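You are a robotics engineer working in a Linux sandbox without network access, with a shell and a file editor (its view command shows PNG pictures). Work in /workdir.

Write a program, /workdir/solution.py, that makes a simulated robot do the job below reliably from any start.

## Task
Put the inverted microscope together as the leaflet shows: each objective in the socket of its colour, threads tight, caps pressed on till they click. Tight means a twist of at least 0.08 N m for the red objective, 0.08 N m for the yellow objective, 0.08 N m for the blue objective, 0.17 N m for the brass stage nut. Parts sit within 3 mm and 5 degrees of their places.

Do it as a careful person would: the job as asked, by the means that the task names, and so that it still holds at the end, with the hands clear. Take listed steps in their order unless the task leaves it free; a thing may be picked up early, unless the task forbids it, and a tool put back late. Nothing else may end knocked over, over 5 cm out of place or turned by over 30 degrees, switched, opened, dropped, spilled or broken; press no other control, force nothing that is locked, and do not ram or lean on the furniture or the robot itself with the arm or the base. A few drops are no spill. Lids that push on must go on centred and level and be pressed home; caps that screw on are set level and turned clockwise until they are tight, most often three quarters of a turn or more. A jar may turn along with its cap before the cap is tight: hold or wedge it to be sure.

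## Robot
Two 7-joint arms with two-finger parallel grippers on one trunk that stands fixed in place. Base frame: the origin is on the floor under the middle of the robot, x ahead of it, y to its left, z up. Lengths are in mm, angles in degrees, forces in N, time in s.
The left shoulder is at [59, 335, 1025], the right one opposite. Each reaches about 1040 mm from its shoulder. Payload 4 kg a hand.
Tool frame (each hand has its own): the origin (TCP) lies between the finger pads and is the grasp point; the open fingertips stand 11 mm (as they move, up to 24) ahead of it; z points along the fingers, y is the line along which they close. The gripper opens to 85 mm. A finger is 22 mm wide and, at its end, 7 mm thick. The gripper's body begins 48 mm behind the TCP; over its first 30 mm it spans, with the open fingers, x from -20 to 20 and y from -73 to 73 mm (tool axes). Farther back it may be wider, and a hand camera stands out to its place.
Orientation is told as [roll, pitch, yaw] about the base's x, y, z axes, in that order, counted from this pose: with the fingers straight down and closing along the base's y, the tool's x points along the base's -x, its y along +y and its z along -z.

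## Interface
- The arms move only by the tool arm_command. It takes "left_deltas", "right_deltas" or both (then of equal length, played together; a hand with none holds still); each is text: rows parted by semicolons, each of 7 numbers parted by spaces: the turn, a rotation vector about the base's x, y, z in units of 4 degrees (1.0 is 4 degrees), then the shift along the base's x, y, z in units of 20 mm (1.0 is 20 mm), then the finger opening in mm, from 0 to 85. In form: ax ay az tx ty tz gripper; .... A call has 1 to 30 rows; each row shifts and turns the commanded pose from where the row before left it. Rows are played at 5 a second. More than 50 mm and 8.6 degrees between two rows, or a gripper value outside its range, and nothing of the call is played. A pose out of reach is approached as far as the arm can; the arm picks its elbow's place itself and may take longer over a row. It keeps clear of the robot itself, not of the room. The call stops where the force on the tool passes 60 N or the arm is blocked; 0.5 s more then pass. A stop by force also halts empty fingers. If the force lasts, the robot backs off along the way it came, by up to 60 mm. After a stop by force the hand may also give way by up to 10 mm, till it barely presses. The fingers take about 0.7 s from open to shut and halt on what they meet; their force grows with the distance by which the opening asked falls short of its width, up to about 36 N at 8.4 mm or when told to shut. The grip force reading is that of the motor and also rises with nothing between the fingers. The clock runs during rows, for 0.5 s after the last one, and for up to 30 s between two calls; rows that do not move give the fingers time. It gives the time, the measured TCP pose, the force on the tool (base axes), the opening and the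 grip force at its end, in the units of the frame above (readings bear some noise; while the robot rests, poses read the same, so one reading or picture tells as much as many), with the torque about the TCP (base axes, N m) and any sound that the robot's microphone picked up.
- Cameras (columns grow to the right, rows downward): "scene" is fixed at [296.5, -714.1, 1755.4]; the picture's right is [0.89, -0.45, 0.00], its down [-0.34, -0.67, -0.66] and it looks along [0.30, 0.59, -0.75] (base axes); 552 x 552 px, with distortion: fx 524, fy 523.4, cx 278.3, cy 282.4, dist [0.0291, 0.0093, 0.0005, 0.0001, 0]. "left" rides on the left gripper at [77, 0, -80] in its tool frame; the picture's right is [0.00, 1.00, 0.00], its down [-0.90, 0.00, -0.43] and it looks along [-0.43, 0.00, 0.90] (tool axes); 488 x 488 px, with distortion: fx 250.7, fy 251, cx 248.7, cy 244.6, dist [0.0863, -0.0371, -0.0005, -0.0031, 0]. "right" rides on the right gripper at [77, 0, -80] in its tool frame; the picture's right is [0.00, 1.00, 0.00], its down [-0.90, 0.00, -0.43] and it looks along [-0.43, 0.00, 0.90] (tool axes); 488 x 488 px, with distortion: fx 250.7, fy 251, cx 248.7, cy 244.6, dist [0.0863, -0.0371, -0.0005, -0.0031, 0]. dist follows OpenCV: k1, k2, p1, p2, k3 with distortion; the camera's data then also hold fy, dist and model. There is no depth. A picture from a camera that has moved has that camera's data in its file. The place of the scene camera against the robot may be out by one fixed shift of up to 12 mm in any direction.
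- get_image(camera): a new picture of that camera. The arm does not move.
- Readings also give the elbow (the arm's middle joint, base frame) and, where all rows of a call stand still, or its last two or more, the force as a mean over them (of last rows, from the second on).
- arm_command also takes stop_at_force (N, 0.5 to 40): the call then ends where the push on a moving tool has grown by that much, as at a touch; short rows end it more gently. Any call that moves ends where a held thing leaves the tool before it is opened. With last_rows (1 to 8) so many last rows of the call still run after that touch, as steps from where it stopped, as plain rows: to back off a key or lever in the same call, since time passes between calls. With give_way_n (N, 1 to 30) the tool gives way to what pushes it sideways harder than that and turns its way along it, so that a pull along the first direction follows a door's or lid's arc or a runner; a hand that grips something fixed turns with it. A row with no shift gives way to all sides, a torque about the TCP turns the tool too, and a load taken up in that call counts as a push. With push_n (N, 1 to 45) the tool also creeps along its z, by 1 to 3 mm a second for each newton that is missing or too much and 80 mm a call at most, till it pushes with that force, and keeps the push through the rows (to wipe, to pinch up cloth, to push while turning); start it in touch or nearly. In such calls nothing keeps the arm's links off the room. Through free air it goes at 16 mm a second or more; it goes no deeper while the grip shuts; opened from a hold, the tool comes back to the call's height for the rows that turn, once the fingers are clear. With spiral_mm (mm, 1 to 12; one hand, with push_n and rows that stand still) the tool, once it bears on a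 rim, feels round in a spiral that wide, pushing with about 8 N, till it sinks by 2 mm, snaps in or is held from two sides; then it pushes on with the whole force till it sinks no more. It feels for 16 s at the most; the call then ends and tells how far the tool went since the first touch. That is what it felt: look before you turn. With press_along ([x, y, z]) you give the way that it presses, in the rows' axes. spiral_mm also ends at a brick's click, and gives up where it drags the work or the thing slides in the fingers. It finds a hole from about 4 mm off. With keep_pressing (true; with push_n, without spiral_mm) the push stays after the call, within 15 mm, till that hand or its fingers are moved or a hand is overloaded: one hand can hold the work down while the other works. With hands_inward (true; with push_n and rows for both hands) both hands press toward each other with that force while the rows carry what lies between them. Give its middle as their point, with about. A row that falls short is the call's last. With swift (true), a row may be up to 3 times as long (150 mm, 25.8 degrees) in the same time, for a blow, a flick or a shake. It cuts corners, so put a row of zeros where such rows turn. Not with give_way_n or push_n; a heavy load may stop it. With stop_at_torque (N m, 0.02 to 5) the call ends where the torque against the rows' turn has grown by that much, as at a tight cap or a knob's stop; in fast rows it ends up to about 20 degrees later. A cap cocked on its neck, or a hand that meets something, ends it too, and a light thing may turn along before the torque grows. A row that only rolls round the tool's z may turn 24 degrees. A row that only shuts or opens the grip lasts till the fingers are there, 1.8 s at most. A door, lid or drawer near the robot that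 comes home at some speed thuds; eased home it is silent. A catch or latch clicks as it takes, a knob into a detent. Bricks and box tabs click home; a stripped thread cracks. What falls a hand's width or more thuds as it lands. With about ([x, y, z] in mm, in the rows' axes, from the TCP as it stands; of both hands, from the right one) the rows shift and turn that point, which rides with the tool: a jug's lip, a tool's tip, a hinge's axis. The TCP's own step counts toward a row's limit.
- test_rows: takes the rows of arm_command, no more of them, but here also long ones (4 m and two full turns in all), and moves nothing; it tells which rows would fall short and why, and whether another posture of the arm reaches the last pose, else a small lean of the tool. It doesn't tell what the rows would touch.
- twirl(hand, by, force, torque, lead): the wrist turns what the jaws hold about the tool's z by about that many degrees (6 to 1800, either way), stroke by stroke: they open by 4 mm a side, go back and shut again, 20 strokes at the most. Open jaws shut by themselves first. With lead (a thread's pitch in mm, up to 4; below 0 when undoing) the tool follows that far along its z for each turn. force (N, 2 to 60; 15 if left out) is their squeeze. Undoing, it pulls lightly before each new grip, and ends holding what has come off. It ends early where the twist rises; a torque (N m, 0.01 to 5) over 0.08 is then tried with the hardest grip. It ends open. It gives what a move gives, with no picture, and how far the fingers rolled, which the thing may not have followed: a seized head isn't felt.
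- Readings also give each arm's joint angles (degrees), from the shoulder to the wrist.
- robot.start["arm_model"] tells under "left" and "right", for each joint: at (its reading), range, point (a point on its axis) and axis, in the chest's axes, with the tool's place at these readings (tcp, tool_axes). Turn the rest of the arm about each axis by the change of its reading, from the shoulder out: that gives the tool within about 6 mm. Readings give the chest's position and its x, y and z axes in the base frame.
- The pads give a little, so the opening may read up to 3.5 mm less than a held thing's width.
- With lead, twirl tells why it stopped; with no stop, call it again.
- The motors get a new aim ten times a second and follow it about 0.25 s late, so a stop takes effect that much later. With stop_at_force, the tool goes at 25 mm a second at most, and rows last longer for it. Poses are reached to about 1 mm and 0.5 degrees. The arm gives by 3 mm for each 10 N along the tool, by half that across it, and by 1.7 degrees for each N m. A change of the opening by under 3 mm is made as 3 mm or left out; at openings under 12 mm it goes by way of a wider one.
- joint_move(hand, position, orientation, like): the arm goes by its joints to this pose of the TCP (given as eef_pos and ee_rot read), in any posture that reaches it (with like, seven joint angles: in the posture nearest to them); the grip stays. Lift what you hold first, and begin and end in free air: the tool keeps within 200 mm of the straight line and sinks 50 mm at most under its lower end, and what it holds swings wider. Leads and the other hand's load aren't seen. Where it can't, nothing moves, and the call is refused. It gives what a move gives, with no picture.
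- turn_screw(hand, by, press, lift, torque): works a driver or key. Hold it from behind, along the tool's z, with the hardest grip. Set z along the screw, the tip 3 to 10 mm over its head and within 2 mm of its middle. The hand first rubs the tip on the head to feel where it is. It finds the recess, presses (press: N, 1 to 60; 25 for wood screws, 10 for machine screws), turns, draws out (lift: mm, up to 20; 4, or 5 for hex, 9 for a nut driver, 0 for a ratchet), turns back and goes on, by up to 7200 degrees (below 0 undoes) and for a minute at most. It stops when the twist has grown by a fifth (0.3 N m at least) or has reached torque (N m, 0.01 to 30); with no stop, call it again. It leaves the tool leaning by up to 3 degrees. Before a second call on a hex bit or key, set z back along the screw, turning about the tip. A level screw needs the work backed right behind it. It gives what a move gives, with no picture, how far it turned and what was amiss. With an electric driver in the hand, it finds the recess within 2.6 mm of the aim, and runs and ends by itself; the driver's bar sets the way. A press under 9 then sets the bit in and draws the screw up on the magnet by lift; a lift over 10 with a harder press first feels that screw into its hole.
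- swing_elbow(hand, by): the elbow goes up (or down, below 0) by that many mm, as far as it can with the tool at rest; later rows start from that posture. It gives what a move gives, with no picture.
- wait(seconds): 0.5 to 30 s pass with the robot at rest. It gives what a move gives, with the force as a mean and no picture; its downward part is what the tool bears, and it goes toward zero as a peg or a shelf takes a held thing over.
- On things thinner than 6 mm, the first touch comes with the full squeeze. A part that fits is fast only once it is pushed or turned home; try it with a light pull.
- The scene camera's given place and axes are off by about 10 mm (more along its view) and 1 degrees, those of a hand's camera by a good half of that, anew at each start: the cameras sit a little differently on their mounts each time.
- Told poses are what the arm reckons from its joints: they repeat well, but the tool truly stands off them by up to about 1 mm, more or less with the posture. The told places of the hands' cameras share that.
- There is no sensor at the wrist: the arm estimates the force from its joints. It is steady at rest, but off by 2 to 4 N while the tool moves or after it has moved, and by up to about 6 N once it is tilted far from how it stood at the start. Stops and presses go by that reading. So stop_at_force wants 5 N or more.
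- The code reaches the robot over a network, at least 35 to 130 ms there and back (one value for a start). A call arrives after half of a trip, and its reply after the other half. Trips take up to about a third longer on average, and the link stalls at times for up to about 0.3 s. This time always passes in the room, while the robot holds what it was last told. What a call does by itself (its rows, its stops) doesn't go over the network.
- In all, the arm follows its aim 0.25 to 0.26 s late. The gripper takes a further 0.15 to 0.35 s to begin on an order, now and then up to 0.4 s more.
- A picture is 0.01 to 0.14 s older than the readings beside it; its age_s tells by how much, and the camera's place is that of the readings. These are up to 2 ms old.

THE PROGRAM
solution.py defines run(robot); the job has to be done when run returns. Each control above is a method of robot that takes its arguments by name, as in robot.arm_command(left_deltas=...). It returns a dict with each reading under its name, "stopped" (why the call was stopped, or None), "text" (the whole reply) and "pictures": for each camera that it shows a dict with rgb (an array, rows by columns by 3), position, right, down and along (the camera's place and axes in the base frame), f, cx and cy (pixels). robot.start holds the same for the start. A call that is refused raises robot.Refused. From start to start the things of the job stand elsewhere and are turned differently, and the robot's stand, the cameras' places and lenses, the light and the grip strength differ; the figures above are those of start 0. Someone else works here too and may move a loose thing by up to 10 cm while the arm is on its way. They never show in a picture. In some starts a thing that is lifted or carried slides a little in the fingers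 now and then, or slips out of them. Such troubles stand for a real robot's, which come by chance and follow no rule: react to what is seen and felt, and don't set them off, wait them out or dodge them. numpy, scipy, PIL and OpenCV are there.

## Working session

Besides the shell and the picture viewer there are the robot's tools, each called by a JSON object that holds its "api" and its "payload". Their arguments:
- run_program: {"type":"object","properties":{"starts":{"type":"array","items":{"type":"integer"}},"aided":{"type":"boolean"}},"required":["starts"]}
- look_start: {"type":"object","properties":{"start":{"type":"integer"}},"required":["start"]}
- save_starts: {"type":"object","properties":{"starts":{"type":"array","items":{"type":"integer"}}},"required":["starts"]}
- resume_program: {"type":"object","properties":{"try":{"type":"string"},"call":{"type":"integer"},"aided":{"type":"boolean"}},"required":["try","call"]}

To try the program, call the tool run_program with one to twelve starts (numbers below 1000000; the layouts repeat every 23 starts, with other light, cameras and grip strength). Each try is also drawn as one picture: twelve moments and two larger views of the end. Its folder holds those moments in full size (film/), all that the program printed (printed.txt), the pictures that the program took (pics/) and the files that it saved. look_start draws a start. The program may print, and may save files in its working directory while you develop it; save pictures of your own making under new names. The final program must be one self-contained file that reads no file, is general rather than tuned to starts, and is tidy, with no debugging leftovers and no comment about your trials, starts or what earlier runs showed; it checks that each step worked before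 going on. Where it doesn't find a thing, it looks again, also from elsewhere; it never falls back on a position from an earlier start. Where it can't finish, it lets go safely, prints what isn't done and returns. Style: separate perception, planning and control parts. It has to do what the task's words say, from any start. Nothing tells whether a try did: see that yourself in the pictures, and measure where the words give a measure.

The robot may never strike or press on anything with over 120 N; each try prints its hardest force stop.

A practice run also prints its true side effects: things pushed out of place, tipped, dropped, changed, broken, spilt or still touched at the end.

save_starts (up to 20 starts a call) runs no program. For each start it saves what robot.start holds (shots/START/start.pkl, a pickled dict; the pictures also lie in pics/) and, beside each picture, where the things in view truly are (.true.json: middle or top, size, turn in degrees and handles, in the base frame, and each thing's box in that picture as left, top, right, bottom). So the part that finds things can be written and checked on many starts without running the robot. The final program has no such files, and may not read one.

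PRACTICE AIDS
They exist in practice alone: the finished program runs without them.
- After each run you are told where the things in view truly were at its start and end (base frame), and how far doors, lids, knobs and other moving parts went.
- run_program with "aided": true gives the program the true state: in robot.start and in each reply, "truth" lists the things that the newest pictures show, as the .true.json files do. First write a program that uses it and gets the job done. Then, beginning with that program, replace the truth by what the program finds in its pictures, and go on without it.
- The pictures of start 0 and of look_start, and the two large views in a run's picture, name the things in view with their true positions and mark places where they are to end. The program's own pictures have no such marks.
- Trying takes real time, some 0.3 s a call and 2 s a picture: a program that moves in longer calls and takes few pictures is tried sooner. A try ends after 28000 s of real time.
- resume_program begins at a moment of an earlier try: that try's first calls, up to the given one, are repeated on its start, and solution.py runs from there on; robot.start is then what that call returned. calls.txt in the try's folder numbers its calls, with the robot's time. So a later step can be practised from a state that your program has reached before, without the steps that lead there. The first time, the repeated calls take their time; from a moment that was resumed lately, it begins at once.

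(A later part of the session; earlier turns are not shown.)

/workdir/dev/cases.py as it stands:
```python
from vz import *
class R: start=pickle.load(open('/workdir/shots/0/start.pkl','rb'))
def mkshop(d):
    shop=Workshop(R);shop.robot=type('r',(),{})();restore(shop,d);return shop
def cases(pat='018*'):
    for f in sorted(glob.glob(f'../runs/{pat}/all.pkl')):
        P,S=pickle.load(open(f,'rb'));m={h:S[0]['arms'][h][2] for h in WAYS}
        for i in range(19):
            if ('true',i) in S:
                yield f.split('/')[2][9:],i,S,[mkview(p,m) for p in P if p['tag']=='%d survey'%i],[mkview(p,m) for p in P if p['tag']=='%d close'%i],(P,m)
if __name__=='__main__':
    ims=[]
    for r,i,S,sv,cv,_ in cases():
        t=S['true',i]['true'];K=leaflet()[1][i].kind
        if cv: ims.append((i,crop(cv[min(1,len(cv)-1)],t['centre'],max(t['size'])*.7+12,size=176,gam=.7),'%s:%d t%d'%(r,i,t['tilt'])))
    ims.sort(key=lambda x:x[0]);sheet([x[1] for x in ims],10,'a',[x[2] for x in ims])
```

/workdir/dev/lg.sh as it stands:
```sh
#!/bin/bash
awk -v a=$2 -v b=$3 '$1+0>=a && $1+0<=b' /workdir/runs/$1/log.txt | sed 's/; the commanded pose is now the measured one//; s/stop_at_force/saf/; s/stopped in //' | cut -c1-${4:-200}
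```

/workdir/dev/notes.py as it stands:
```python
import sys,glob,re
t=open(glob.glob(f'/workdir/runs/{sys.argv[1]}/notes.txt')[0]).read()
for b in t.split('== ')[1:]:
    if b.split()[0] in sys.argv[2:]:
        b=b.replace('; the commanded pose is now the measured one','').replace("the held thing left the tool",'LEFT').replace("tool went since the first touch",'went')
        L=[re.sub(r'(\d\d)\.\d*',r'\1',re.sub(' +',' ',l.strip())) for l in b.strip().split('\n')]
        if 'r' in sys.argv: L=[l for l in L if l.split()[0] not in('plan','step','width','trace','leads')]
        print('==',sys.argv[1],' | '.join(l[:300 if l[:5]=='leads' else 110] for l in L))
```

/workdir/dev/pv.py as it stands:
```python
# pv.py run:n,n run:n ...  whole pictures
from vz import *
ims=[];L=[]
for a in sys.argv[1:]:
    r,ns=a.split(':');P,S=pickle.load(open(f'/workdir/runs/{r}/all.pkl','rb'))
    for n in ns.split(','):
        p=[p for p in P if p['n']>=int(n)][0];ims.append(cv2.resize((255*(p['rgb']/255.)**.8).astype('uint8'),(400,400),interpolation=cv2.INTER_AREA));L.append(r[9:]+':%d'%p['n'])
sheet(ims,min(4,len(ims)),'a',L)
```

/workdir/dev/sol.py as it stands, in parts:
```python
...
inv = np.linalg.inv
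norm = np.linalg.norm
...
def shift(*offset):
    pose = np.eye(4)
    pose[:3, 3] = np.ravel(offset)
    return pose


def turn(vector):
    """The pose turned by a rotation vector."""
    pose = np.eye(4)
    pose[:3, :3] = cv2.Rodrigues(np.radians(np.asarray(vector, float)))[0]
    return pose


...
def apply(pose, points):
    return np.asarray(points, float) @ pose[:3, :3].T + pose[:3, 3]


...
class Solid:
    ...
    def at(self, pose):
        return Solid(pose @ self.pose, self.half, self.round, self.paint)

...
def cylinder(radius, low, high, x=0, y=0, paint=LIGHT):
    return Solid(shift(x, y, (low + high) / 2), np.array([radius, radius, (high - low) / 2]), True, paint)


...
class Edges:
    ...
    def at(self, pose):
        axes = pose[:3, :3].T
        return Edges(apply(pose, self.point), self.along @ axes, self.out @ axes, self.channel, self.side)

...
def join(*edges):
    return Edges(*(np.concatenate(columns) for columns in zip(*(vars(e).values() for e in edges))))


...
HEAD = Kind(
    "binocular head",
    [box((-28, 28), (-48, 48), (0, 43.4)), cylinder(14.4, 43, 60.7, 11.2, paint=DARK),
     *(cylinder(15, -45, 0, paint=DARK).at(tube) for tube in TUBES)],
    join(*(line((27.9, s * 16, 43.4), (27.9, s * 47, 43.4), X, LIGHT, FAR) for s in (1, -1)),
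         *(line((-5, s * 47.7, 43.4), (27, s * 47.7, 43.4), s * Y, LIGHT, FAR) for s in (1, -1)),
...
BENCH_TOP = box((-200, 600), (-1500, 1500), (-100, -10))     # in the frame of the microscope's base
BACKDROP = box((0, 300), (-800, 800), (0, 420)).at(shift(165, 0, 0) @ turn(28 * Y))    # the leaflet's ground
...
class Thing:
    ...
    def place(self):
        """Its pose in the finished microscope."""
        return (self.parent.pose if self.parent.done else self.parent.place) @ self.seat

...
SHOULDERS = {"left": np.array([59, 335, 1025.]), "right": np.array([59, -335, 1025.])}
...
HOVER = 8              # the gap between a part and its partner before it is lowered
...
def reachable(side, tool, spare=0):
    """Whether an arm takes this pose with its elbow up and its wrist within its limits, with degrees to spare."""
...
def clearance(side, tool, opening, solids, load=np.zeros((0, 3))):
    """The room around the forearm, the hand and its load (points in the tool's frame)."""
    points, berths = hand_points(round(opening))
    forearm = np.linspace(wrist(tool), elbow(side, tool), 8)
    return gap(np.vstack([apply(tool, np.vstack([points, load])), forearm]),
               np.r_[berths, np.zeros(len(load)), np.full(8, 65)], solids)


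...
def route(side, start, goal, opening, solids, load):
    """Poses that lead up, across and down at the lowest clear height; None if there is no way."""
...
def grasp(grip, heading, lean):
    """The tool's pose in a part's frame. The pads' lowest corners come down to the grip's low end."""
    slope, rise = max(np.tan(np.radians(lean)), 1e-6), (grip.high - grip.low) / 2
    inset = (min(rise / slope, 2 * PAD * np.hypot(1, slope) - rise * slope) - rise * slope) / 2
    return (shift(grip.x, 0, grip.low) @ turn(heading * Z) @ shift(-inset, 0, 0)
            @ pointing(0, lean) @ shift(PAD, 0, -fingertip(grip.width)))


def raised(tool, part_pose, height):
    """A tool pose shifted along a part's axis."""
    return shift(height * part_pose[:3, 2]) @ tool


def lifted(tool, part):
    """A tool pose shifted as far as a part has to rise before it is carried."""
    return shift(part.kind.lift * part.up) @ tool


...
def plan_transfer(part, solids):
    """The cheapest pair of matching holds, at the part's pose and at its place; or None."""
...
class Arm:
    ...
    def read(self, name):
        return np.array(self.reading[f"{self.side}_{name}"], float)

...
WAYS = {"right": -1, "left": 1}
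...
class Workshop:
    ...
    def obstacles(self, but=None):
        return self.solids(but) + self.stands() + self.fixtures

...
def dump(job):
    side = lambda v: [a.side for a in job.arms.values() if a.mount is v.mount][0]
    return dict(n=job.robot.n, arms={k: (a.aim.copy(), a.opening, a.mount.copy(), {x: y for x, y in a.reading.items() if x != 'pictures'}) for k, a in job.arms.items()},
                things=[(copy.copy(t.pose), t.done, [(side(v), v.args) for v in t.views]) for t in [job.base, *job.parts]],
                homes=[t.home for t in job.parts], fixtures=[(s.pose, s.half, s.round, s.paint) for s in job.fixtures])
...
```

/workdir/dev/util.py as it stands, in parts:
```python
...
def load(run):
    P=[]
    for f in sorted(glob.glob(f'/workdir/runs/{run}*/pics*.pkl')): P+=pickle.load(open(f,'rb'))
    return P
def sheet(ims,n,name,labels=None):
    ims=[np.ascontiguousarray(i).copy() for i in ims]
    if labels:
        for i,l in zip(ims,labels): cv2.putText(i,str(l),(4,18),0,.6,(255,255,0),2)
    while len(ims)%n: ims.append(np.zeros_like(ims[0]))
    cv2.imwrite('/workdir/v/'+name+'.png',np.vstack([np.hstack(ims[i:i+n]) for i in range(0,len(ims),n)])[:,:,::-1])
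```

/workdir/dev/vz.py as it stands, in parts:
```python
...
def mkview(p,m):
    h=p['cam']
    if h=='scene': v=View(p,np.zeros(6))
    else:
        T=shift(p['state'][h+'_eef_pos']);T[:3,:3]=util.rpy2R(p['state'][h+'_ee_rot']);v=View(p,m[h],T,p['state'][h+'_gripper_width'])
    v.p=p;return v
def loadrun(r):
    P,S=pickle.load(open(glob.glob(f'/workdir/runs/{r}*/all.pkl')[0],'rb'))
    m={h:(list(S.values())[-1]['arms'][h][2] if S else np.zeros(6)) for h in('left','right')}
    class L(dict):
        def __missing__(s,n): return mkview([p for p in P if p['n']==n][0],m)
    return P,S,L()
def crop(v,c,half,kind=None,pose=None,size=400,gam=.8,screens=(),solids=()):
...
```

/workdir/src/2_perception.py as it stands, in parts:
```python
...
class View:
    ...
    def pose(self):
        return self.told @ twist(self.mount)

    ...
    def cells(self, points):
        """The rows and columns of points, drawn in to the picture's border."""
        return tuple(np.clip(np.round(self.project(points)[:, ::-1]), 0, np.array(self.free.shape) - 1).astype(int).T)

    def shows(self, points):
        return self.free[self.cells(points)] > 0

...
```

View /workdir/v/a.png

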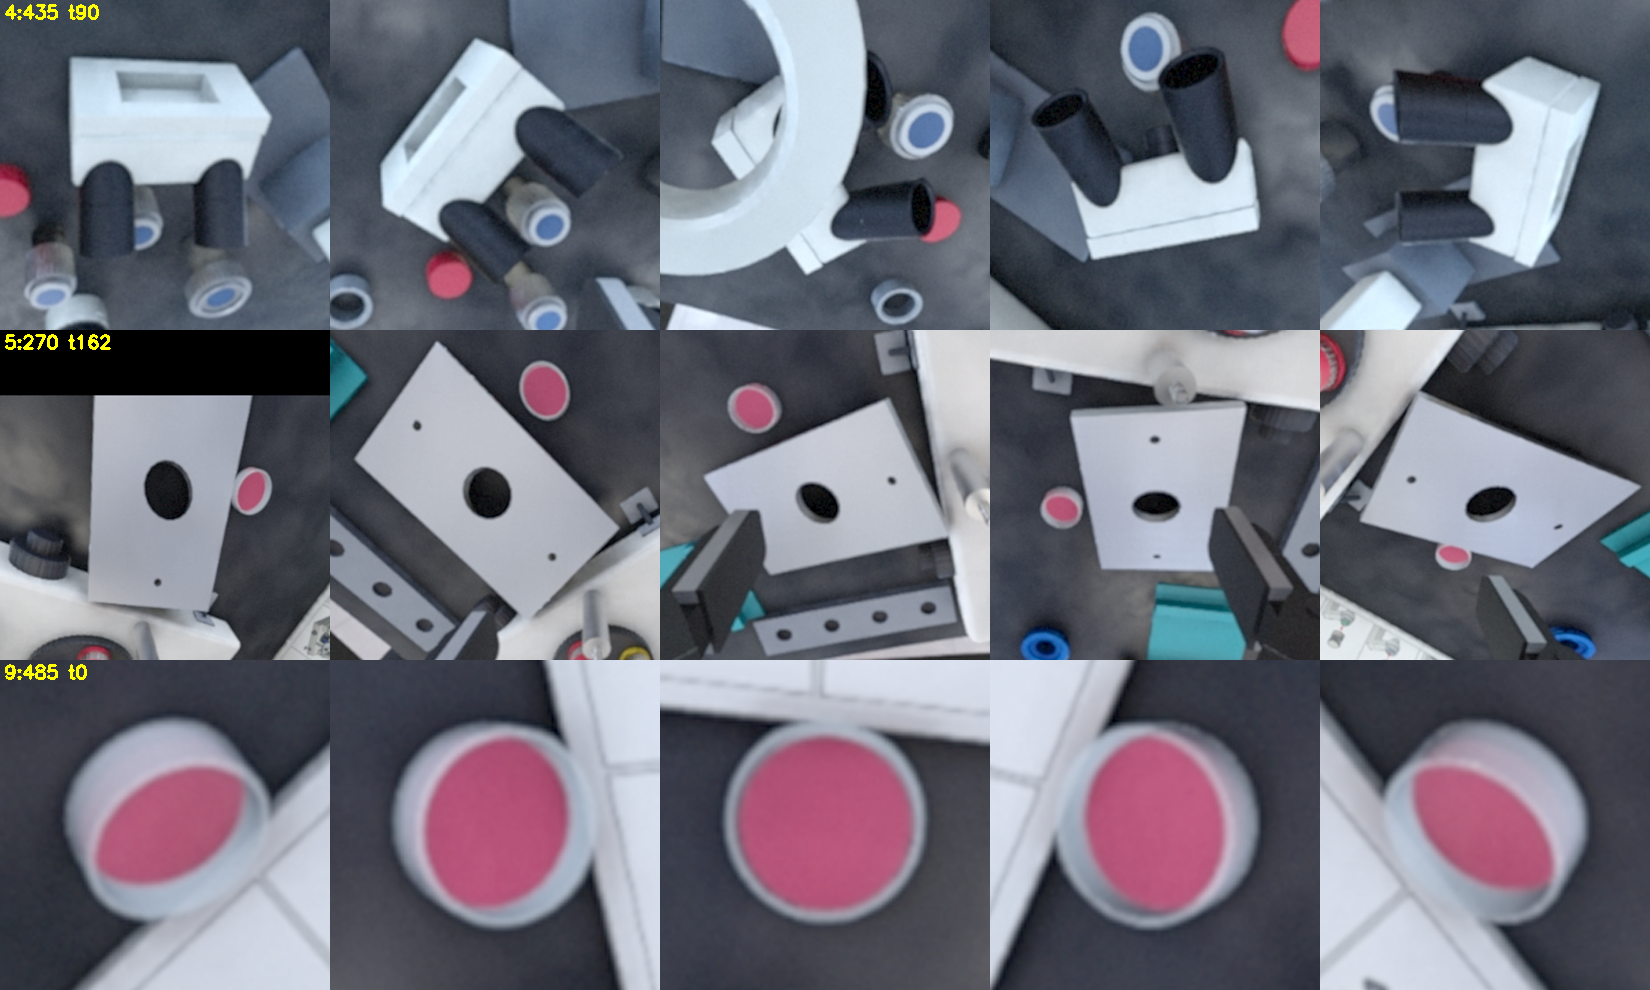

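```bash
cd /workdir/dev && ./lg.sh 021_start4 376 388 230; echo; ./lg.sh 021_start5 203 208 230; echo; for s in 4 12 14 18 19; do python notes.py 021_start$s 4 9 | sed 's/| trace.*| step/... step/' | cut -c1-420; done; for s in 8 10 12 14 18 7; do python notes.py 017_start$s 4 9 | cut -c1-240; done; head -c 600 ../shots/4/pics/*scene.true.json
```

```text
376 1094.2 l 9  [571.4,-40.3,1055.2] [-0.1,15.0,122.6] F [-1.2,0.5,-0.2] T [0.06,-0.23,0.04] w 44.8 0.1 q [28,35,-8,57,0,73,22] 
377 picture left
378 1095.7 l 4  [580.8,-48.4,1021.1] [-0.1,15.1,123.2] F [-0.7,0.8,-1.2] T [-0.14,-0.24,0.06] w 44.8 0.1 q [28,38,-8,59,0,69,21] 
379 1098.9 l 13 {'saf': 8} [580.8,-48.2,971.8] [0.3,15.1,123.6] F [0.3,-0.1,0.2] T [0.03,0.0,0.14] w 44.8 0.1 q [28,39,-8,65,0,61,21] 
380 1100.1 l 1  [580.4,-48.4,972.0] [0.3,15.1,123.6] F [0.2,-0.1,0.5] T [0.07,-0.1,0.17] w 29.4 44.7 q [28,39,-8,65,0,61,21] 
381 picture left
382 1102.3 l 8  [580.7,-48.9,1021.3] [0.1,15.1,123.6] F [1.4,0.4,-6.5] T [0.13,0.0,-0.24] w 29.4 44.9 q [28,38,-8,59,0,69,21] 
383 1108.0 l 25  [545.1,150.6,1103.5] [0.1,15.0,125.6] F [-0.3,-1.3,-3.4] T [0.13,-0.19,-0.02] w 23.0 41.8 q [8,19,-9,73,-6,74,38] 
384 picture left
385 1109.5 l 1  [544.3,150.4,1103.2] [0.1,15.0,125.6] F [-2.0,0.1,0.2] T [0.1,-0.37,0.11] w 38.1 0.0 q [8,19,-9,74,-6,74,38] 
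386 1111.8 l 9  [538.5,158.1,1186.6] [0.3,15.2,125.7] F [0.6,1.0,-1.1] T [-0.08,-0.04,-0.06] w 38.1 0.1 q [7,19,-9,59,-6,89,37] 
387 1115.2 l 13  [449.7,480.5,1199.4] [0.3,15.0,-164.7] F [-1.1,1.0,-1.5] T [0.02,-0.46,-0.04] w 38.1 0.1 q [-13,3,11,76,-3,85,8] 
388 1119.5 r 18  [625.3,-12.9,1204.6] [0.0,25.0,-150.4] F [-0.5,0.1,-0.4] T [-0.21,0.11,0.05] w 85.1 0.0 q [26,31,-5,39,3,83,-1] 

203 547.1 l 7 {'saf': 8} [546.0,348.7,948.5] [0.1,9.9,96.2] F [-3.7,-0.5,0.2] T [0.05,-0.47,-0.02] w 25.6 0.1 q [-17,29,-13,86,-3,63,91] 
204 548.5 l 1  [545.7,348.5,949.2] [0.1,9.9,95.7] F [-1.4,-0.9,1.0] T [0.04,-0.02,-0.08] w 10.0 29.8 q [-17,29,-13,86,-3,64,91] 
205 picture left
206 550.4 l 5  [544.9,349.4,973.3] [0.3,9.8,95.9] F [-2.0,2.6,-7.9] T [0.06,-0.02,-0.06] w 10.4 29.3 q [-17,28,-13,84,-3,68,91] 
207 554.4 l 28  [596.3,228.3,1060.4] [-0.2,10.0,96.5] F [-2.9,1.4,-0.5] T [-0.38,-0.34,-0.09] w 0.0 21.6 q [-2,32,-14,62,-2,83,74] {'stopped': 'row 18 (left hand): the held thing left the tool','stopped in row 18 (left hand)': 'th
208 picture left

== 021_start4 4 stage plate call 191 t 540 | step at call 191 | plan left 10 -95 -84 0 7.90 6.73 | close look 0.99 [615 359 914] [0.44 0.64] | width 9.90 44 | in hand 0.14 0.63 [-1.3 0. 7.31] [-0. 1.18 -0. ] | insert -2.36 [-0.48 -0.16] | inspect 0.92 [ 0.12 -0.23 0. ] | TRUTH [ 33 -0.3 139 ] tilt 0 yaw -84 err [ 0. 0.1 -0.3]
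== 021_start4 9 binocular head call 375 t 1090 | step at call 375 | plan left 15 -57 -54 0 8.40 5.30 | close look 0.74 [571 -53 899] [ 3.45 -0.64] | width 29 44 | back out it slipped out of the fingers ... step at call 741 | END t 2602 real 8689 cpu 4423 MB 512 calls 742 pics 223
== 021_start12 4 stage plate call 260 t 721 | step at call 260 | plan left 10 -77 -81 0 7.53 6.76 | close look 1.00 [580 434 914] [0.55 0.1 ] | width 9.90 37 | in hand 0.21 0.70 [-1.3 0. 8.13] [-0. 1.2 -0. ] | insert -1.86 [ 0.15 -0.34] | inspect 0.94 [ 0.12 -1.01 0. ] | TRUTH [ 32 -0.6 139 ] tilt 0 yaw -82 err [ 0.2 -0.4 -0.3]
== 021_start12 9 binocular head call 444 t 1309 | step at call 444 | plan right 35 67 68 0 13 4.83 | close look 0.97 [603 18 899] [0.38 0.33] | width 29 37 | ! 453 {'stopped in row 17 (right hand)': 'LEFT'} | back out the right arm was stopped: stopped in row 17 (right hand): LEFT | gone red cap [ 531 -115 899] | found red cap 0.83 [ 517 -179 899] ... step at call 592 | plan left 5.00 -143 98 0 8.25 8.69 | close look
== 021_start14 4 stage plate call 190 t 559 | step at call 190 | plan right 10 56 53 0 5.52 6.11 | close look 1.00 [ 714 -115 914] [-0.03 -0.36] | width 10 40 | in hand 0.57 0.93 [0.2 0. 1.22] [ 0. 0.01 -0. ] | insert -0.44 [0.42 0.29] | inspect 0.93 [ 0.48 0.32 -0. ] | TRUTH [ 33 0.7 138] tilt 0 yaw -126 err [-0.1 -0.2 -0.2]
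== 021_start14 9 binocular head call 362 t 1097 | step at call 362 | plan right 5.00 64 53 0 6.97 5.68 | close look 0.90 [ 407 -392 900] [ 1.39 -0.52] | width 55 39 | in hand 0.57 0.80 [-0.75 0. 1.01] [ 0. -0.44 -0. ] | insert 0.22 [0.3 0.65] | inspect 0.91 [ 0.3 0.2 -0. ] | TRUTH [-123 0.3 137 ] tilt 0 yaw -127 err [-0.1 0.2 -0.5]
== 021_start18 4 stage plate call 195 t 540 | step at call 195 | plan left 10 -84 -86 0 7.42 6.77 | close look 1.00 [604 345 914 ] [-0.04 -0.03] | width 9.90 31 | ! 203 {'stopped in row 20 (left hand)': 'LEFT'} | back out the left arm was stopped: stopped in row 20 (left hand): LEFT | gone blue dish ring [678 510 900 ] | found blue dish ring 0.87 [676 545 900] | found stage plate 0.56 [642 426 914 ] ... step at call 
== 021_start18 9 binocular head call 504 t 1494 | step at call 504 | plan left 5.00 -85 -86 0 6.00 6.55 | close look 0.90 [542 -12 900 ] [1.26 0.31] | width 56 32 | in hand 0.79 0.75 [ 0.37 0. -0.36] [-0. 0.15 0. ] | insert -0.06 [-0.34 0.47] | inspect 0.90 [-0.87 0. -0. ] | TRUTH [-123 0.3 137 ] tilt 0 yaw -86 err [-1. -0.4 -0.6]
== 021_start19 4 stage plate call 293 t 883 | step at call 293 | plan left 10 -81 -85 0 7.34 6.77 | close look 1.00 [608 355 914] [-0.42 -0.1 ] | width 9.90 30 | in hand 0.30 0.95 [-0.41 0. 0.83] [-0. -1.1 -0. ] | insert -0.28 [ 0.41 -0.34] | inspect 0.95 [-0.28 -0.14 0. ] | TRUTH [ 33 0.5 139 ] tilt 0 yaw -86 err [-0.7 -0.7 -0.3]
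== 021_start19 9 binocular head call 505 t 1504 | step at call 505 | plan right 15 30 64 0 4.12 4.79 | close look 0.92 [661 -24 899] [-0.07 0.36] | width 29 30 | in hand 0.76 0.79 [ 0.18 0. -0.08] [0. 0.32 0. ] | insert 0.00 [-0.2 -0.34] | inspect 0.82 [-0.31 0.11 -0. ] | TRUTH [-122 -0.2 137 ] tilt 0 yaw -85 err [-1.5 0. -0.6]
== 017_start8 4 stage plate call 193 t 521 | attempt at call 193 | plan left 10 -92 -89 0 10 6.72 | close look 1.00 [633 308 914] [ 0.37 -0.02] | width 9.90 37 0.99 | in hand 0.81 0.93 [0.01 0. 0.2 ] [ 0. 0.2 -0. ] | insert 0.56 [ 0.09 -0.3
== 017_start8 9 binocular head call 382 t 1063 | attempt at call 382 | plan left 5.00 -81 -89 0 6.73 6.50 | close look 0.89 [541 -54 900] [ 0.5 -1.83] | width 56 37 0.85 | in hand 0.68 0.78 [-0.08 0. -0.03] [-0. 0.02 0. ] | insert 0.12 [ 0.
== 017_start10 4 stage plate call 182 t 504 | attempt at call 182 | plan left 10 -78 -80 0 10 6.82 | close look 0.99 [581 459 914 ] [0.55 0.01] | width 10 43 0.99 | in hand 0.83 0.95 [-0.06 0. 0.35] [ 0. -0.05 0. ] | insert 0.45 [-0.1 -0.2]
== 017_start10 9 binocular head call 350 t 1004 | attempt at call 350 | plan left 20 -65 -50 0 11 5.39 | close look 0.91 [600 35 900 ] [-0.71 -0.04] | width 29 43 0.79 | in hand 0.72 0.92 [-1.61 0. 1.49] [ 0. -0.54 -0. ] | insert 0.04 [0.23
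== 017_start12 4 stage plate call 194 t 522 | attempt at call 194 | plan left 10 -77 -81 0 10 6.76 | close look 0.99 [580 434 914 ] [ 0.21 -0.12] | width 9.90 38 0.98 | in hand 0.59 0.90 [-0.13 0. 0.43] [ 0. -0.11 -0. ] | insert 0.18 [0.04 
== 017_start12 9 binocular head call 378 t 1052 | attempt at call 378 | plan left 15 -82 -81 0 30 6.52 | close look 0.80 [604 19 900 ] [0.72 0.64] | width 30 37 0.76 | ! 386 {'stopped in row 8 (left hand)': 'LEFT'} | back out the left arm w
== 017_start14 4 stage plate call 181 t 512 | attempt at call 181 | plan right 10 56 53 0 8.42 6.11 | close look 1.00 [ 714 -115 914] [-0.36 0.09] | width 10 39 0.98 | in hand 0.43 0.91 [-0.26 0. 1.9 ] [-0. -0.14 -0. ] | insert -0.95 [-0.25
== 017_start14 9 binocular head call 381 t 1070 | attempt at call 381 | plan right 5.00 64 53 0 6.97 5.68 | close look 0.91 [ 406 -391 900] [1.58 0.1 ] | width 55 39 0.84 | in hand 0.74 0.82 [-0.82 0. 0.52] [-0. -0.52 -0. ] | insert -0.18 [
== 017_start18 4 stage plate call 204 t 533 | attempt at call 204 | plan left 10 -84 -86 0 10 6.77 | close look 1.00 [604 345 914 ] [-0.23 -0.31] | width 9.90 31 0.97 | in hand 0.38 0.92 [-1.23 0. 1.11] [ 0. -3.25 -0. ] | insert -0.26 [0.2 
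== 017_start18 9 binocular head call 421 t 1006 | attempt at call 421 | plan left 5.00 -85 -86 0 6.00 6.55 | close look 0.85 [542 -13 900 ] [ 1.2 -0.07] | width 56 31 0.48 | ! 429 {'heard': 'thud', 'stopped in row 5 (left hand)': 'LEFT'} | 
== 017_start7 4 stage plate call 203 t 526 | attempt at call 203 | plan left 10 -87 -85 0 10 6.76 | close look 1.00 [631 386 914] [-0.06 -0.1 ] | width 10 32 0.99 | in hand 0.71 0.88 [0.06 0. 0.34] [ 0. -0.13 -0. ] | insert 0.72 [-0.5 0.13]
== 017_start7 9 binocular head call 420 t 989 | attempt at call 420 | plan left 5.00 -113 -85 0 14 6.53 | close look 0.85 [568 -32 899] [ 1.52 -1.03] | width 56 32 0.85 | in hand 0.78 0.77 [0.29 0. 0.07] [-0. 0.05 0. ] | insert 0.44 [-0.13 
{"time_s": 0.0, "things": [{"name": "stage plate", "centre": [615.0, 359.0, 925.0], "size": [184.0, 110.0, 22.0], "yaw": -95.0, "tilt": 0, "foot_top_z": [914.0, 936.0], "box": [231, 312, 332, 392]}, {"name": "blue dish ring", "centre": [604.0, 593.0, 908.0], "size": [52.0, 52.0, 16.0], "yaw": -45.0, "tilt": 0, "foot_top_z": [900.0, 916.0], "box": [205, 423, 236, 451]}, {"name": "pink culture dish", "centre": [713.0, 502.0, 906.0], "size": [36.0, 36.0, 13.0], "yaw": -103.0, "tilt": 0, "foot_top_z": [900.0, 913.0], "box": [190, 373, 209, 391]}, {"name": "binocular head", "centre": [557.0, -54.0,
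```

```bash
cd /workdir/dev && python - <<'E'
import pickle,glob
ST={}
for f in sorted(glob.glob('../runs/0[12]*/all.pkl')):
    try: P,S=pickle.load(open(f,'rb'))
    except Exception: continue
    if 0 in S and all(t[0] is not None for t in S[0]['things']):
        d=S[0];d['things']=[(a,b,[]) for a,b,c in d['things']];d['homes']=[x[0] for x in d['things'][1:]];ST[int(f.split('start')[1].split('/')[0])]=d
pickle.dump(ST,open('stock.pkl','wb'));print(sorted(ST))
E
cat > h1.py <<'E'
from cases import *
ST=pickle.load(open('stock.pkl','rb'))
def shop_at(s,i):
    d=ST[s];d.setdefault('fixtures',[]);shop=mkshop(d);shop.fixtures=[x.at(shop.base.pose) for x in (BENCH_TOP,BACKDROP)]
    for p in shop.parts[:i]: p.pose=p.place;p.done=True
    return shop
if __name__=='__main__':
  for s in sorted(ST):
    shop=shop_at(s,9);p=shop.parts[9];so=shop.obstacles(p);g=HEAD.grips[0];o=[]
    for side in SHOULDERS:
        for h in (90,-90):
            G=grasp(g,h,5);a,b=p.pose@G,p.place@G
            o.append('%s%3d r%d%d c%3d%3d /r%d c%3d'%(side[0],h,reachable(side,a),reachable(side,shift(0,0,50)@a),clearance(side,a,g.wide,so),clearance(side,shift(0,0,25)@a,g.wide,so),reachable(side,shift(0,0,16)@b),clearance(side,b,g.loose,so)))
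    t=plan_transfer(p,so);print('%2d'%s,t[0].grip.width,' | '.join(o))
E
python h1.py
```

```text
[0, 1, 2, 3, 4, 5, 6, 7, 8, 9, 10, 12, 13, 14, 15, 16, 18, 19]
 0 56 l 90 r00 c 30 30 /r1 c 27 | l-90 r10 c 30 30 /r1 c 27 | r 90 r11 c 30 30 /r1 c 27 | r-90 r11 c 30 30 /r1 c 27
 1 56 l 90 r11 c 12 14 /r1 c 27 | l-90 r11 c 14 17 /r1 c 27 | r 90 r11 c 12 14 /r1 c 27 | r-90 r11 c 14 17 /r0 c 27
 2 56 l 90 r11 c 30 30 /r1 c 27 | l-90 r11 c 30 30 /r1 c 27 | r 90 r11 c 30 30 /r0 c 27 | r-90 r11 c 30 30 /r0 c 27
 3 56 l 90 r00 c 22 30 /r1 c 27 | l-90 r00 c 30 30 /r1 c 27 | r 90 r11 c 22 30 /r1 c 27 | r-90 r11 c 30 30 /r0 c 27
 4 28.8 l 90 r11 c 13  0 /r1 c 27 | l-90 r11 c 12  0 /r1 c 27 | r 90 r11 c 13  0 /r0 c 27 | r-90 r11 c 12  0 /r0 c 27
 5 28.8 l 90 r10 c  9  0 /r1 c 27 | l-90 r11 c  9  0 /r1 c 27 | r 90 r11 c  9  0 /r0 c 27 | r-90 r11 c  9  0 /r0 c 27
 6 56 l 90 r11 c 25  7 /r1 c 27 | l-90 r11 c 23 12 /r1 c 27 | r 90 r11 c 25  7 /r0 c 27 | r-90 r11 c 23 12 /r0 c 27
 7 56 l 90 r11 c  3 10 /r1 c 27 | l-90 r11 c 22  5 /r1 c 27 | r 90 r11 c  3 10 /r0 c 27 | r-90 r11 c 22  5 /r0 c 27
 8 56 l 90 r11 c 10 12 /r1 c 27 | l-90 r11 c 13 15 /r1 c 27 | r 90 r11 c 10 12 /r1 c 27 | r-90 r11 c 13 15 /r0 c 27
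 9 28.8 l 90 r00 c 18 27 /r1 c 27 | l-90 r00 c 30 30 /r1 c 27 | r 90 r11 c 18 27 /r0 c 27 | r-90 r11 c 30 30 /r0 c 27
10 28.8 l 90 r11 c  0  0 /r1 c 27 | l-90 r11 c  9  0 /r1 c 27 | r 90 r11 c  0  0 /r0 c 27 | r-90 r10 c  9  0 /r0 c 27
12 28.8 l 90 r11 c  0 -4 /r1 c 27 | l-90 r11 c  4  0 /r1 c 27 | r 90 r11 c  0 -4 /r0 c 27 | r-90 r11 c  4  0 /r0 c 27
13 56 l 90 r11 c  7 17 /r1 c 27 | l-90 r11 c 30 27 /r1 c 27 | r 90 r11 c  7 17 /r0 c 27 | r-90 r00 c 30 27 /r0 c 27
14 56 l 90 r00 c 30 30 /r0 c 27 | l-90 r00 c 30 30 /r0 c 27 | r 90 r11 c 30 30 /r1 c 27 | r-90 r11 c 30 30 /r1 c 27
15 56 l 90 r00 c 29 13 /r1 c 27 | l-90 r10 c 27 19 /r1 c 27 | r 90 r11 c 29 13 /r1 c 27 | r-90 r11 c 27 19 /r1 c 27
16 56 l 90 r00 c -8  1 /r1 c 27 | l-90 r11 c  8  5 /r1 c 27 | r 90 r11 c -8  1 /r0 c 27 | r-90 r11 c  8  5 /r0 c 27
18 56 l 90 r11 c 20 21 /r1 c 27 | l-90 r11 c 22 25 /r1 c 27 | r 90 r11 c 20 21 /r0 c 27 | r-90 r11 c 22 25 /r0 c 27
19 28.8 l 90 r00 c -6  2 /r1 c 27 | l-90 r00 c 24 21 /r1 c 27 | r 90 r11 c -6  2 /r0 c 27 | r-90 r00 c 24 21 /r0 c 27
```

```bash
cd /workdir/dev && python - <<'E'
import glob,re
for f in sorted(glob.glob('../runs/021_*/notes.txt')):
    t=open(f).read();o=[]
    for b in t.split('== ')[1:]:
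        i=b.split()[0];w=[]
        for l in b.split('\n'):
            l=l.strip()
            if l.startswith('insert'): w.append(l.split()[1][:-1])
            if l.startswith('after sp'): w.append('s'+l.split()[2][:-1])
        o.append(i+':'+','.join(w))
    print(f[12:-10],' '.join(o))
E
python pv.py 021_start4:381,384,389,391 021_start12:451,454 021_start5:205,208
```

```text
start12 0:-0.1 1:-0.6 2:-0.5 3:-0.9 4:-1.8 5:0.3 6:0.5 7:4.2,s-0.7 8:-0.0 9:3.1,s2.8 10:0.1 11:0.1 12:-0.2 13:-0.1 14:-0.0 15:47.8,48.1,47.8,-0.7 16:-0.9 17:-0.9 18:-0.9
start14 0:-0.1 1:-0.8 2:-0.7 3:-0.8 4:-0.4 5:0.2 6:0.3 7:-0.3 8:-1.1 9:0.2 10:0.8 11:0.9 12:-0.3 13:2.9,s1.0 14:2.5,s0.6 15:-0.2 16:-0.9 17:-1.1 18:-0.9
start18 0:0.2 1:-0.6 2:-1.1 3:-0.7 4:-0.1 5:0.0 6:0.3 7:-0.1 8:-1.1 9:-0.0 10:0.4 11:0.4 12:-0.1 13:-0.2 14:0.5 15:0.0 16:-0.8 17:-1.0 18:-1.2
start19 0:0.2 1:-0.9 2:-1.0 3:-1.0 4:-0.2 5:0.2 6:0.3 7:0.0 8:0.1 9:0.0 10:0.0 11:0.3 12:0.1 13:-0.4 14:0.1 15:-0.7 16:34.1,s1.0 17:-1.0 18:-1.1
start4 0:-0.0 1:2.0,s1.7 2:-0.5 3:-1.0 4:-2.3 5:0.6 6:0.2 7:-0.1 8:-0.1 9:
start5 0:0.2 1:-0.3 2:-0.4 3:-0.5 4:
start9 0:-0.2 1:-0.9 2:2.9,s2.9 3:-0.9 4:-1.7 5:0.3 6:0.2 7:0.0 8:
```

View /workdir/v/a.png

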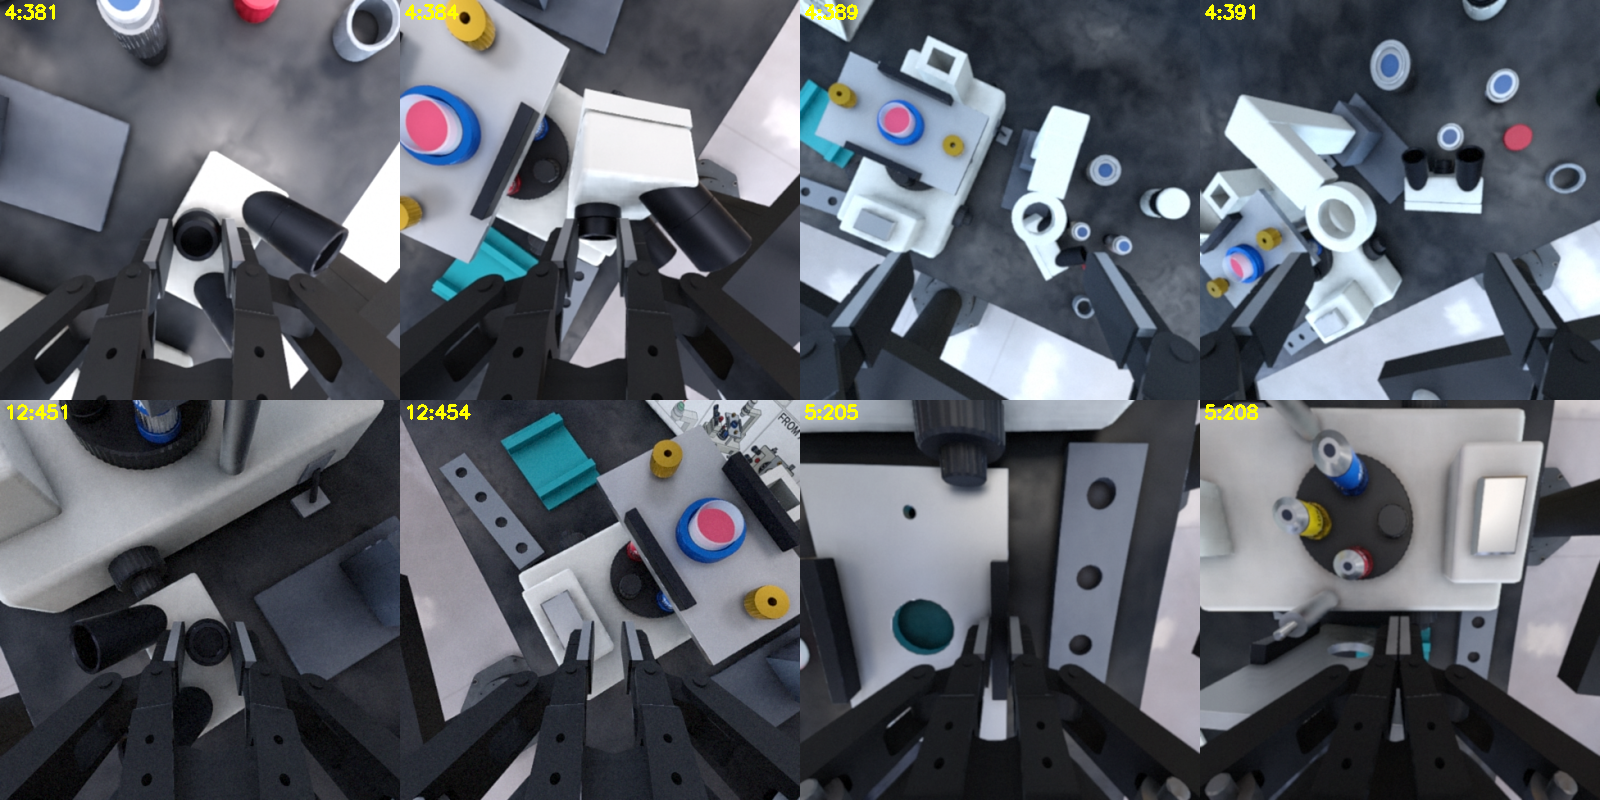

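```bash
cd /workdir/dev && cat > h2.py <<'E'
from h1 import *
for s,i in ((5,4),(4,4),(19,4),(4,9),(12,9),(19,16)):
    shop=shop_at(s,i);p=shop.parts[i];so=shop.obstacles(p);pick,place=plan_transfer(p,so);K=p.kind
    held=inv(pick.grasp);a=lifted(p.pose@pick.grasp,p);b=raised(p.place@place.grasp,p.place,K.entry+HOVER+20);load=apply(held,K.hull)
    R=route(pick.side,a,b,pick.grip.width,so,load)
    print(s,i,len(R),[round(clearance(pick.side,x,pick.grip.width,so,load)) for x in [a]+R],[round(x[2,3]-a[2,3]) for x in R])
E
python h2.py
```

```text
5 4 9 [-10, -4, 3, -4, -1, 0, 2, 2, 13, 29] [15, 30, 45, 61, 76, 91, 106, 121, 136]
4 4 14 [4, 14, 26, 26, 30, 30, 29, 29, 28, 29, 28, 29, 28, 29, 29] [27, 55, 82, 109, 136, 136, 136, 136, 136, 136, 136, 136, 136, 136]
19 4 14 [-3, 13, 30, 30, 30, 30, 30, 28, 29, 28, 29, 29, 28, 29, 29] [27, 55, 82, 109, 136, 136, 136, 136, 136, 136, 136, 136, 136, 136]
4 9 11 [5, 12, 18, 24, 30, 30, 30, 29, 27, 27, 27, 27] [27, 55, 82, 82, 82, 82, 82, 82, 82, 82, 82]
12 9 7 [-2, 9, 15, -2, -1, 4, 15, 27] [12, 23, 35, 47, 59, 70, 82]
19 16 20 [30, 30, 30, 30, 30, 30, 30, 30, 30, 30, 30, 30, 30, 30, 30, 30, 30, 30, 28, 28, 28] [25, 49, 74, 99, 123, 148, 173, 198, 222, 247, 247, 247, 247, 247, 247, 247, 247, 247, 247, 247]
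```

```bash
cd /workdir/dev && for a in "4 198 201" "12 267 270" "9 312 313" "9 408 409" "18 202 203" "19 300 303"; do set -- $a; ./lg.sh 021_start$1 $2 $3 110; echo; done; grep -A14 "^440 " ../runs/021_start9/log.txt | cut -c1-110 | tail -7;  grep -A16 "== 16" ../runs/021_start19/log.txt | cut -c1-120 | tail -8; cat > h3.py <<'E'
from cases import *
ims=[]
for r in ('021_start5',):
    P,S,VV=loadrun(r);B=S[0]['things'][0][0]
    for y in (100,-100):
      c=apply(B,(-59,y,30));k=[]
      for q in P:
        if q['cam']=='scene': continue
        v=VV[q['n']];e=apply(inv(B),v.pose[:3,3])
        if v.shows(c[None]+[[15,0,0],[-15,0,0],[0,15,0],[0,-15,0]]).all() and e[1]/y>.9: k.append((norm(v.pose[:3,3]-c),q['n']))
      for d,n in sorted(k)[:10:2]:
        ims.append(crop(VV[n],c,50,size=360,gam=.55,solids=[cylinder(20,0,.1).at(B@shift(-59,y*s,30)@turn(90*X)) for s in(1,)]+[cylinder(11,0,.1).at(B@shift(-59,y*1.14,30)@turn(90*X))]))
sheet(ims,5,'a')
E
python h3.py
```

```text
198 551.9 l 5  [566.2,367.1,972.4] [0.3,10.1,85.2] F [0.3,0.7,-5.0] T [-0.02,0.15,0.03] w 9.9 44.7 q [-22,34,-
199 558.6 l 30  [604.4,236.4,1108.7] [0.1,10.1,91.7] F [1.0,-0.8,-5.8] T [0.11,0.32,0.05] w 9.9 45.0 q [-4,35,
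200 561.8 l 13  [627.1,158.3,1108.7] [0.2,10.3,95.8] F [-0.7,0.5,-5.9] T [-0.02,0.11,0.15] w 9.9 44.7 q [5,40,
201 picture left

267 732.6 l 5  [530.5,426.9,972.2] [0.0,9.8,102.6] F [0.8,1.3,-4.8] T [-0.11,0.2,-0.14] w 9.9 37.7 q [-30,28,-
268 739.4 l 30  [578.0,296.6,1108.1] [-0.3,9.8,100.2] F [-0.6,1.5,-4.2] T [-0.17,0.1,-0.06] w 9.9 37.8 q [-13,
269 743.9 l 16  [616.7,192.5,1108.5] [-0.2,10.2,98.3] F [-1.2,2.2,-3.4] T [-0.32,0.07,-0.05] w 9.9 37.4 q [0,3
270 picture left

312 892.3 l 5  [616.3,327.0,972.4] [0.2,15.1,103.4] F [-1.2,0.1,-6.2] T [0.11,0.19,0.03] w 9.9 34.1 q [-18,37,
313 897.4 l 28  [651.4,168.2,1082.3] [-0.1,14.9,94.6] F [-0.8,1.5,0.2] T [-0.11,-0.05,0.13] w 0.0 27.4 q [1,42

408 1248.8 l 30  [629.4,275.3,1110.3] [-2.5,-4.8,-158.9] F [-1.6,1.3,-4.2] T [-0.26,-0.45,-0.1] w 10.3 34.3 q 
409 1255.6 l 30  [656.6,182.3,1110.5] [11.5,10.2,134.2] F [-1.0,-0.3,0.7] T [0.16,-0.3,0.11] w 0.0 24.7 q [1,4

202 551.5 l 5  [553.6,345.2,970.4] [0.5,9.6,95.6] F [-1.2,3.0,-6.6] T [0.44,0.02,-0.03] w 9.9 31.4 q [-20,30,-
203 555.9 l 28  [607.3,197.9,1073.0] [-0.4,10.0,94.0] F [-2.0,0.9,-0.7] T [0.03,-0.25,0.02] w 0.0 25.9 q [-1,3

300 894.8 l 5  [558.5,352.1,971.2] [0.4,9.7,99.1] F [-2.1,2.5,-6.8] T [-0.07,0.32,-0.41] w 9.9 30.2 q [-20,30,
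301 901.6 l 30  [604.0,227.0,1110.7] [-0.3,10.4,96.2] F [-1.4,-0.1,-5.8] T [-0.19,0.26,-0.25] w 9.9 30.8 q [-3
302 904.9 l 13  [630.2,151.7,1110.4] [-0.4,10.5,94.1] F [-1.6,-0.8,-4.5] T [0.02,0.3,-0.16] w 9.9 30.9 q [5,41
303 picture left

448 picture right
449 1388.4 r 12  [344.4,341.3,1005.8] [-14.0,5.2,174.7] F [-1.0,-2.8,0.7] T [0.37,-0.14,0.08] w 85.1 0.2 q [61
450 picture right
451 1391.0 r 10  [355.6,353.5,1011.5] [-15.5,-12.7,116.9] F [-0.3,-3.0,-1.1] T [0.45,0.01,-0.1] w 85.1 0.1 q [
452 picture right
453 1416.1 r 30  [451.2,-478.9,1200.7] [-0.2,15.0,164.9] F [0.0,-1.9,0.3] T [0.47,0.13,0.14] w 85.1 0.0 q [-10
454 1420.6 l 19  [494.7,395.2,1011.9] [15.6,-12.7,-41.4] F [-2.3,1.3,0.3] T [0.24,-0.43,0.21] w 85.1 0.1 q [-2
683 1854.8 l 7 {'stop_at_force': 8} [691.5,-160.6,962.9] [-0.2,25.3,144.1] F [-0.9,-1.5,-0.8] T [-0.16,-0.02,-0.23] w 65
684 1856.1 l 1  [691.4,-160.7,963.3] [-0.2,25.3,144.1] F [-0.8,-1.4,-0.6] T [-0.18,0.04,-0.23] w 49.6 30.3 q [36,57,-7,3
685 picture left
686 1857.9 l 5  [691.1,-160.9,986.3] [-0.2,25.2,144.1] F [-0.2,0.5,-3.9] T [-0.67,0.12,-0.31] w 49.6 30.8 q [36,57,-7,30
687 1864.9 l 30  [579.9,-71.0,1233.4] [-0.2,25.2,144.0] F [-1.6,-2.0,-1.9] T [0.03,-0.26,-0.13] w 49.1 31.1 q [36,36,-7,
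688 1871.5 l 30  [675.0,152.9,1233.1] [-0.3,25.7,164.3] F [-1.2,-1.4,-2.1] T [0.04,-0.29,-0.26] w 49.1 30.7 q [14,31,-4,
689 1872.3 l 1  [675.0,152.9,1233.1] [-0.3,25.7,164.3] F [-1.2,-1.5,-2.0] T [0.06,-0.29,-0.24] w 49.1 31.1 q [14,31,-4,3
690 picture left
```

View /workdir/v/a.png

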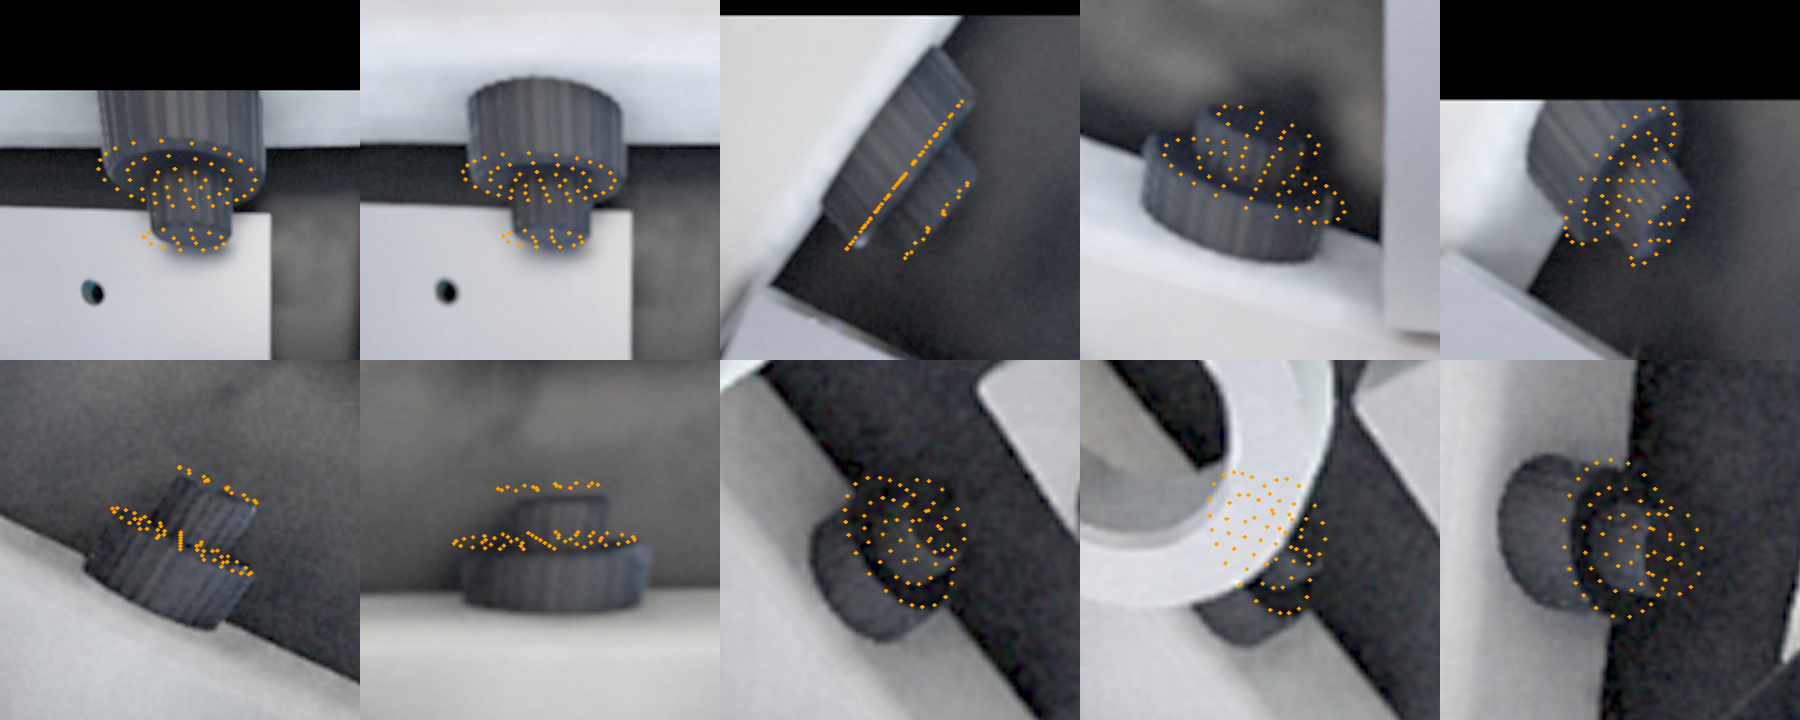

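```bash
cd /workdir/dev; cat > h4.py <<'E'
from cases import *
ims=[];L=[];done=set()
for f in sorted(glob.glob('../runs/0[12]*/all.pkl'))[::-1]:
    s=int(f.split('start')[1].split('/')[0])
    if s in done: continue
    try: P,S=pickle.load(open(f,'rb'))
    except Exception: continue
    if 0 not in S: continue
    done.add(s);B=S[0]['things'][0][0];m={h:S[0]['arms'][h][2] for h in WAYS}
    V=[mkview(p,m) for p in P if p['tag']=='' and p['cam']!='scene']
    g=np.stack(np.meshgrid(np.arange(640,-640,-3.),np.arange(420,-330,-3.)),-1)[...,::-1];pts=apply(B,np.c_[g.reshape(-1,2),np.zeros(g.size//2)])
    A=[]
    for v in V:
        a=v.rgb[v.cells(pts)].astype(float);a[~v.shows(pts)]=np.nan;A.append(a)
    im=np.nan_to_num(np.nanmedian(A,0)).reshape(*g.shape[:2],3);im=(255*(im/255)**.7).astype('uint8')
    for x,c in((165,(255,0,0)),(220,(0,255,0)),(-200,(255,0,0))): im[int((420-x)/3),::3]=c
    ims.append(im);L.append(s)
sheet(ims,4,'a',L)
E
python h4.py 2>/dev/null
```

```text
(no output)
```

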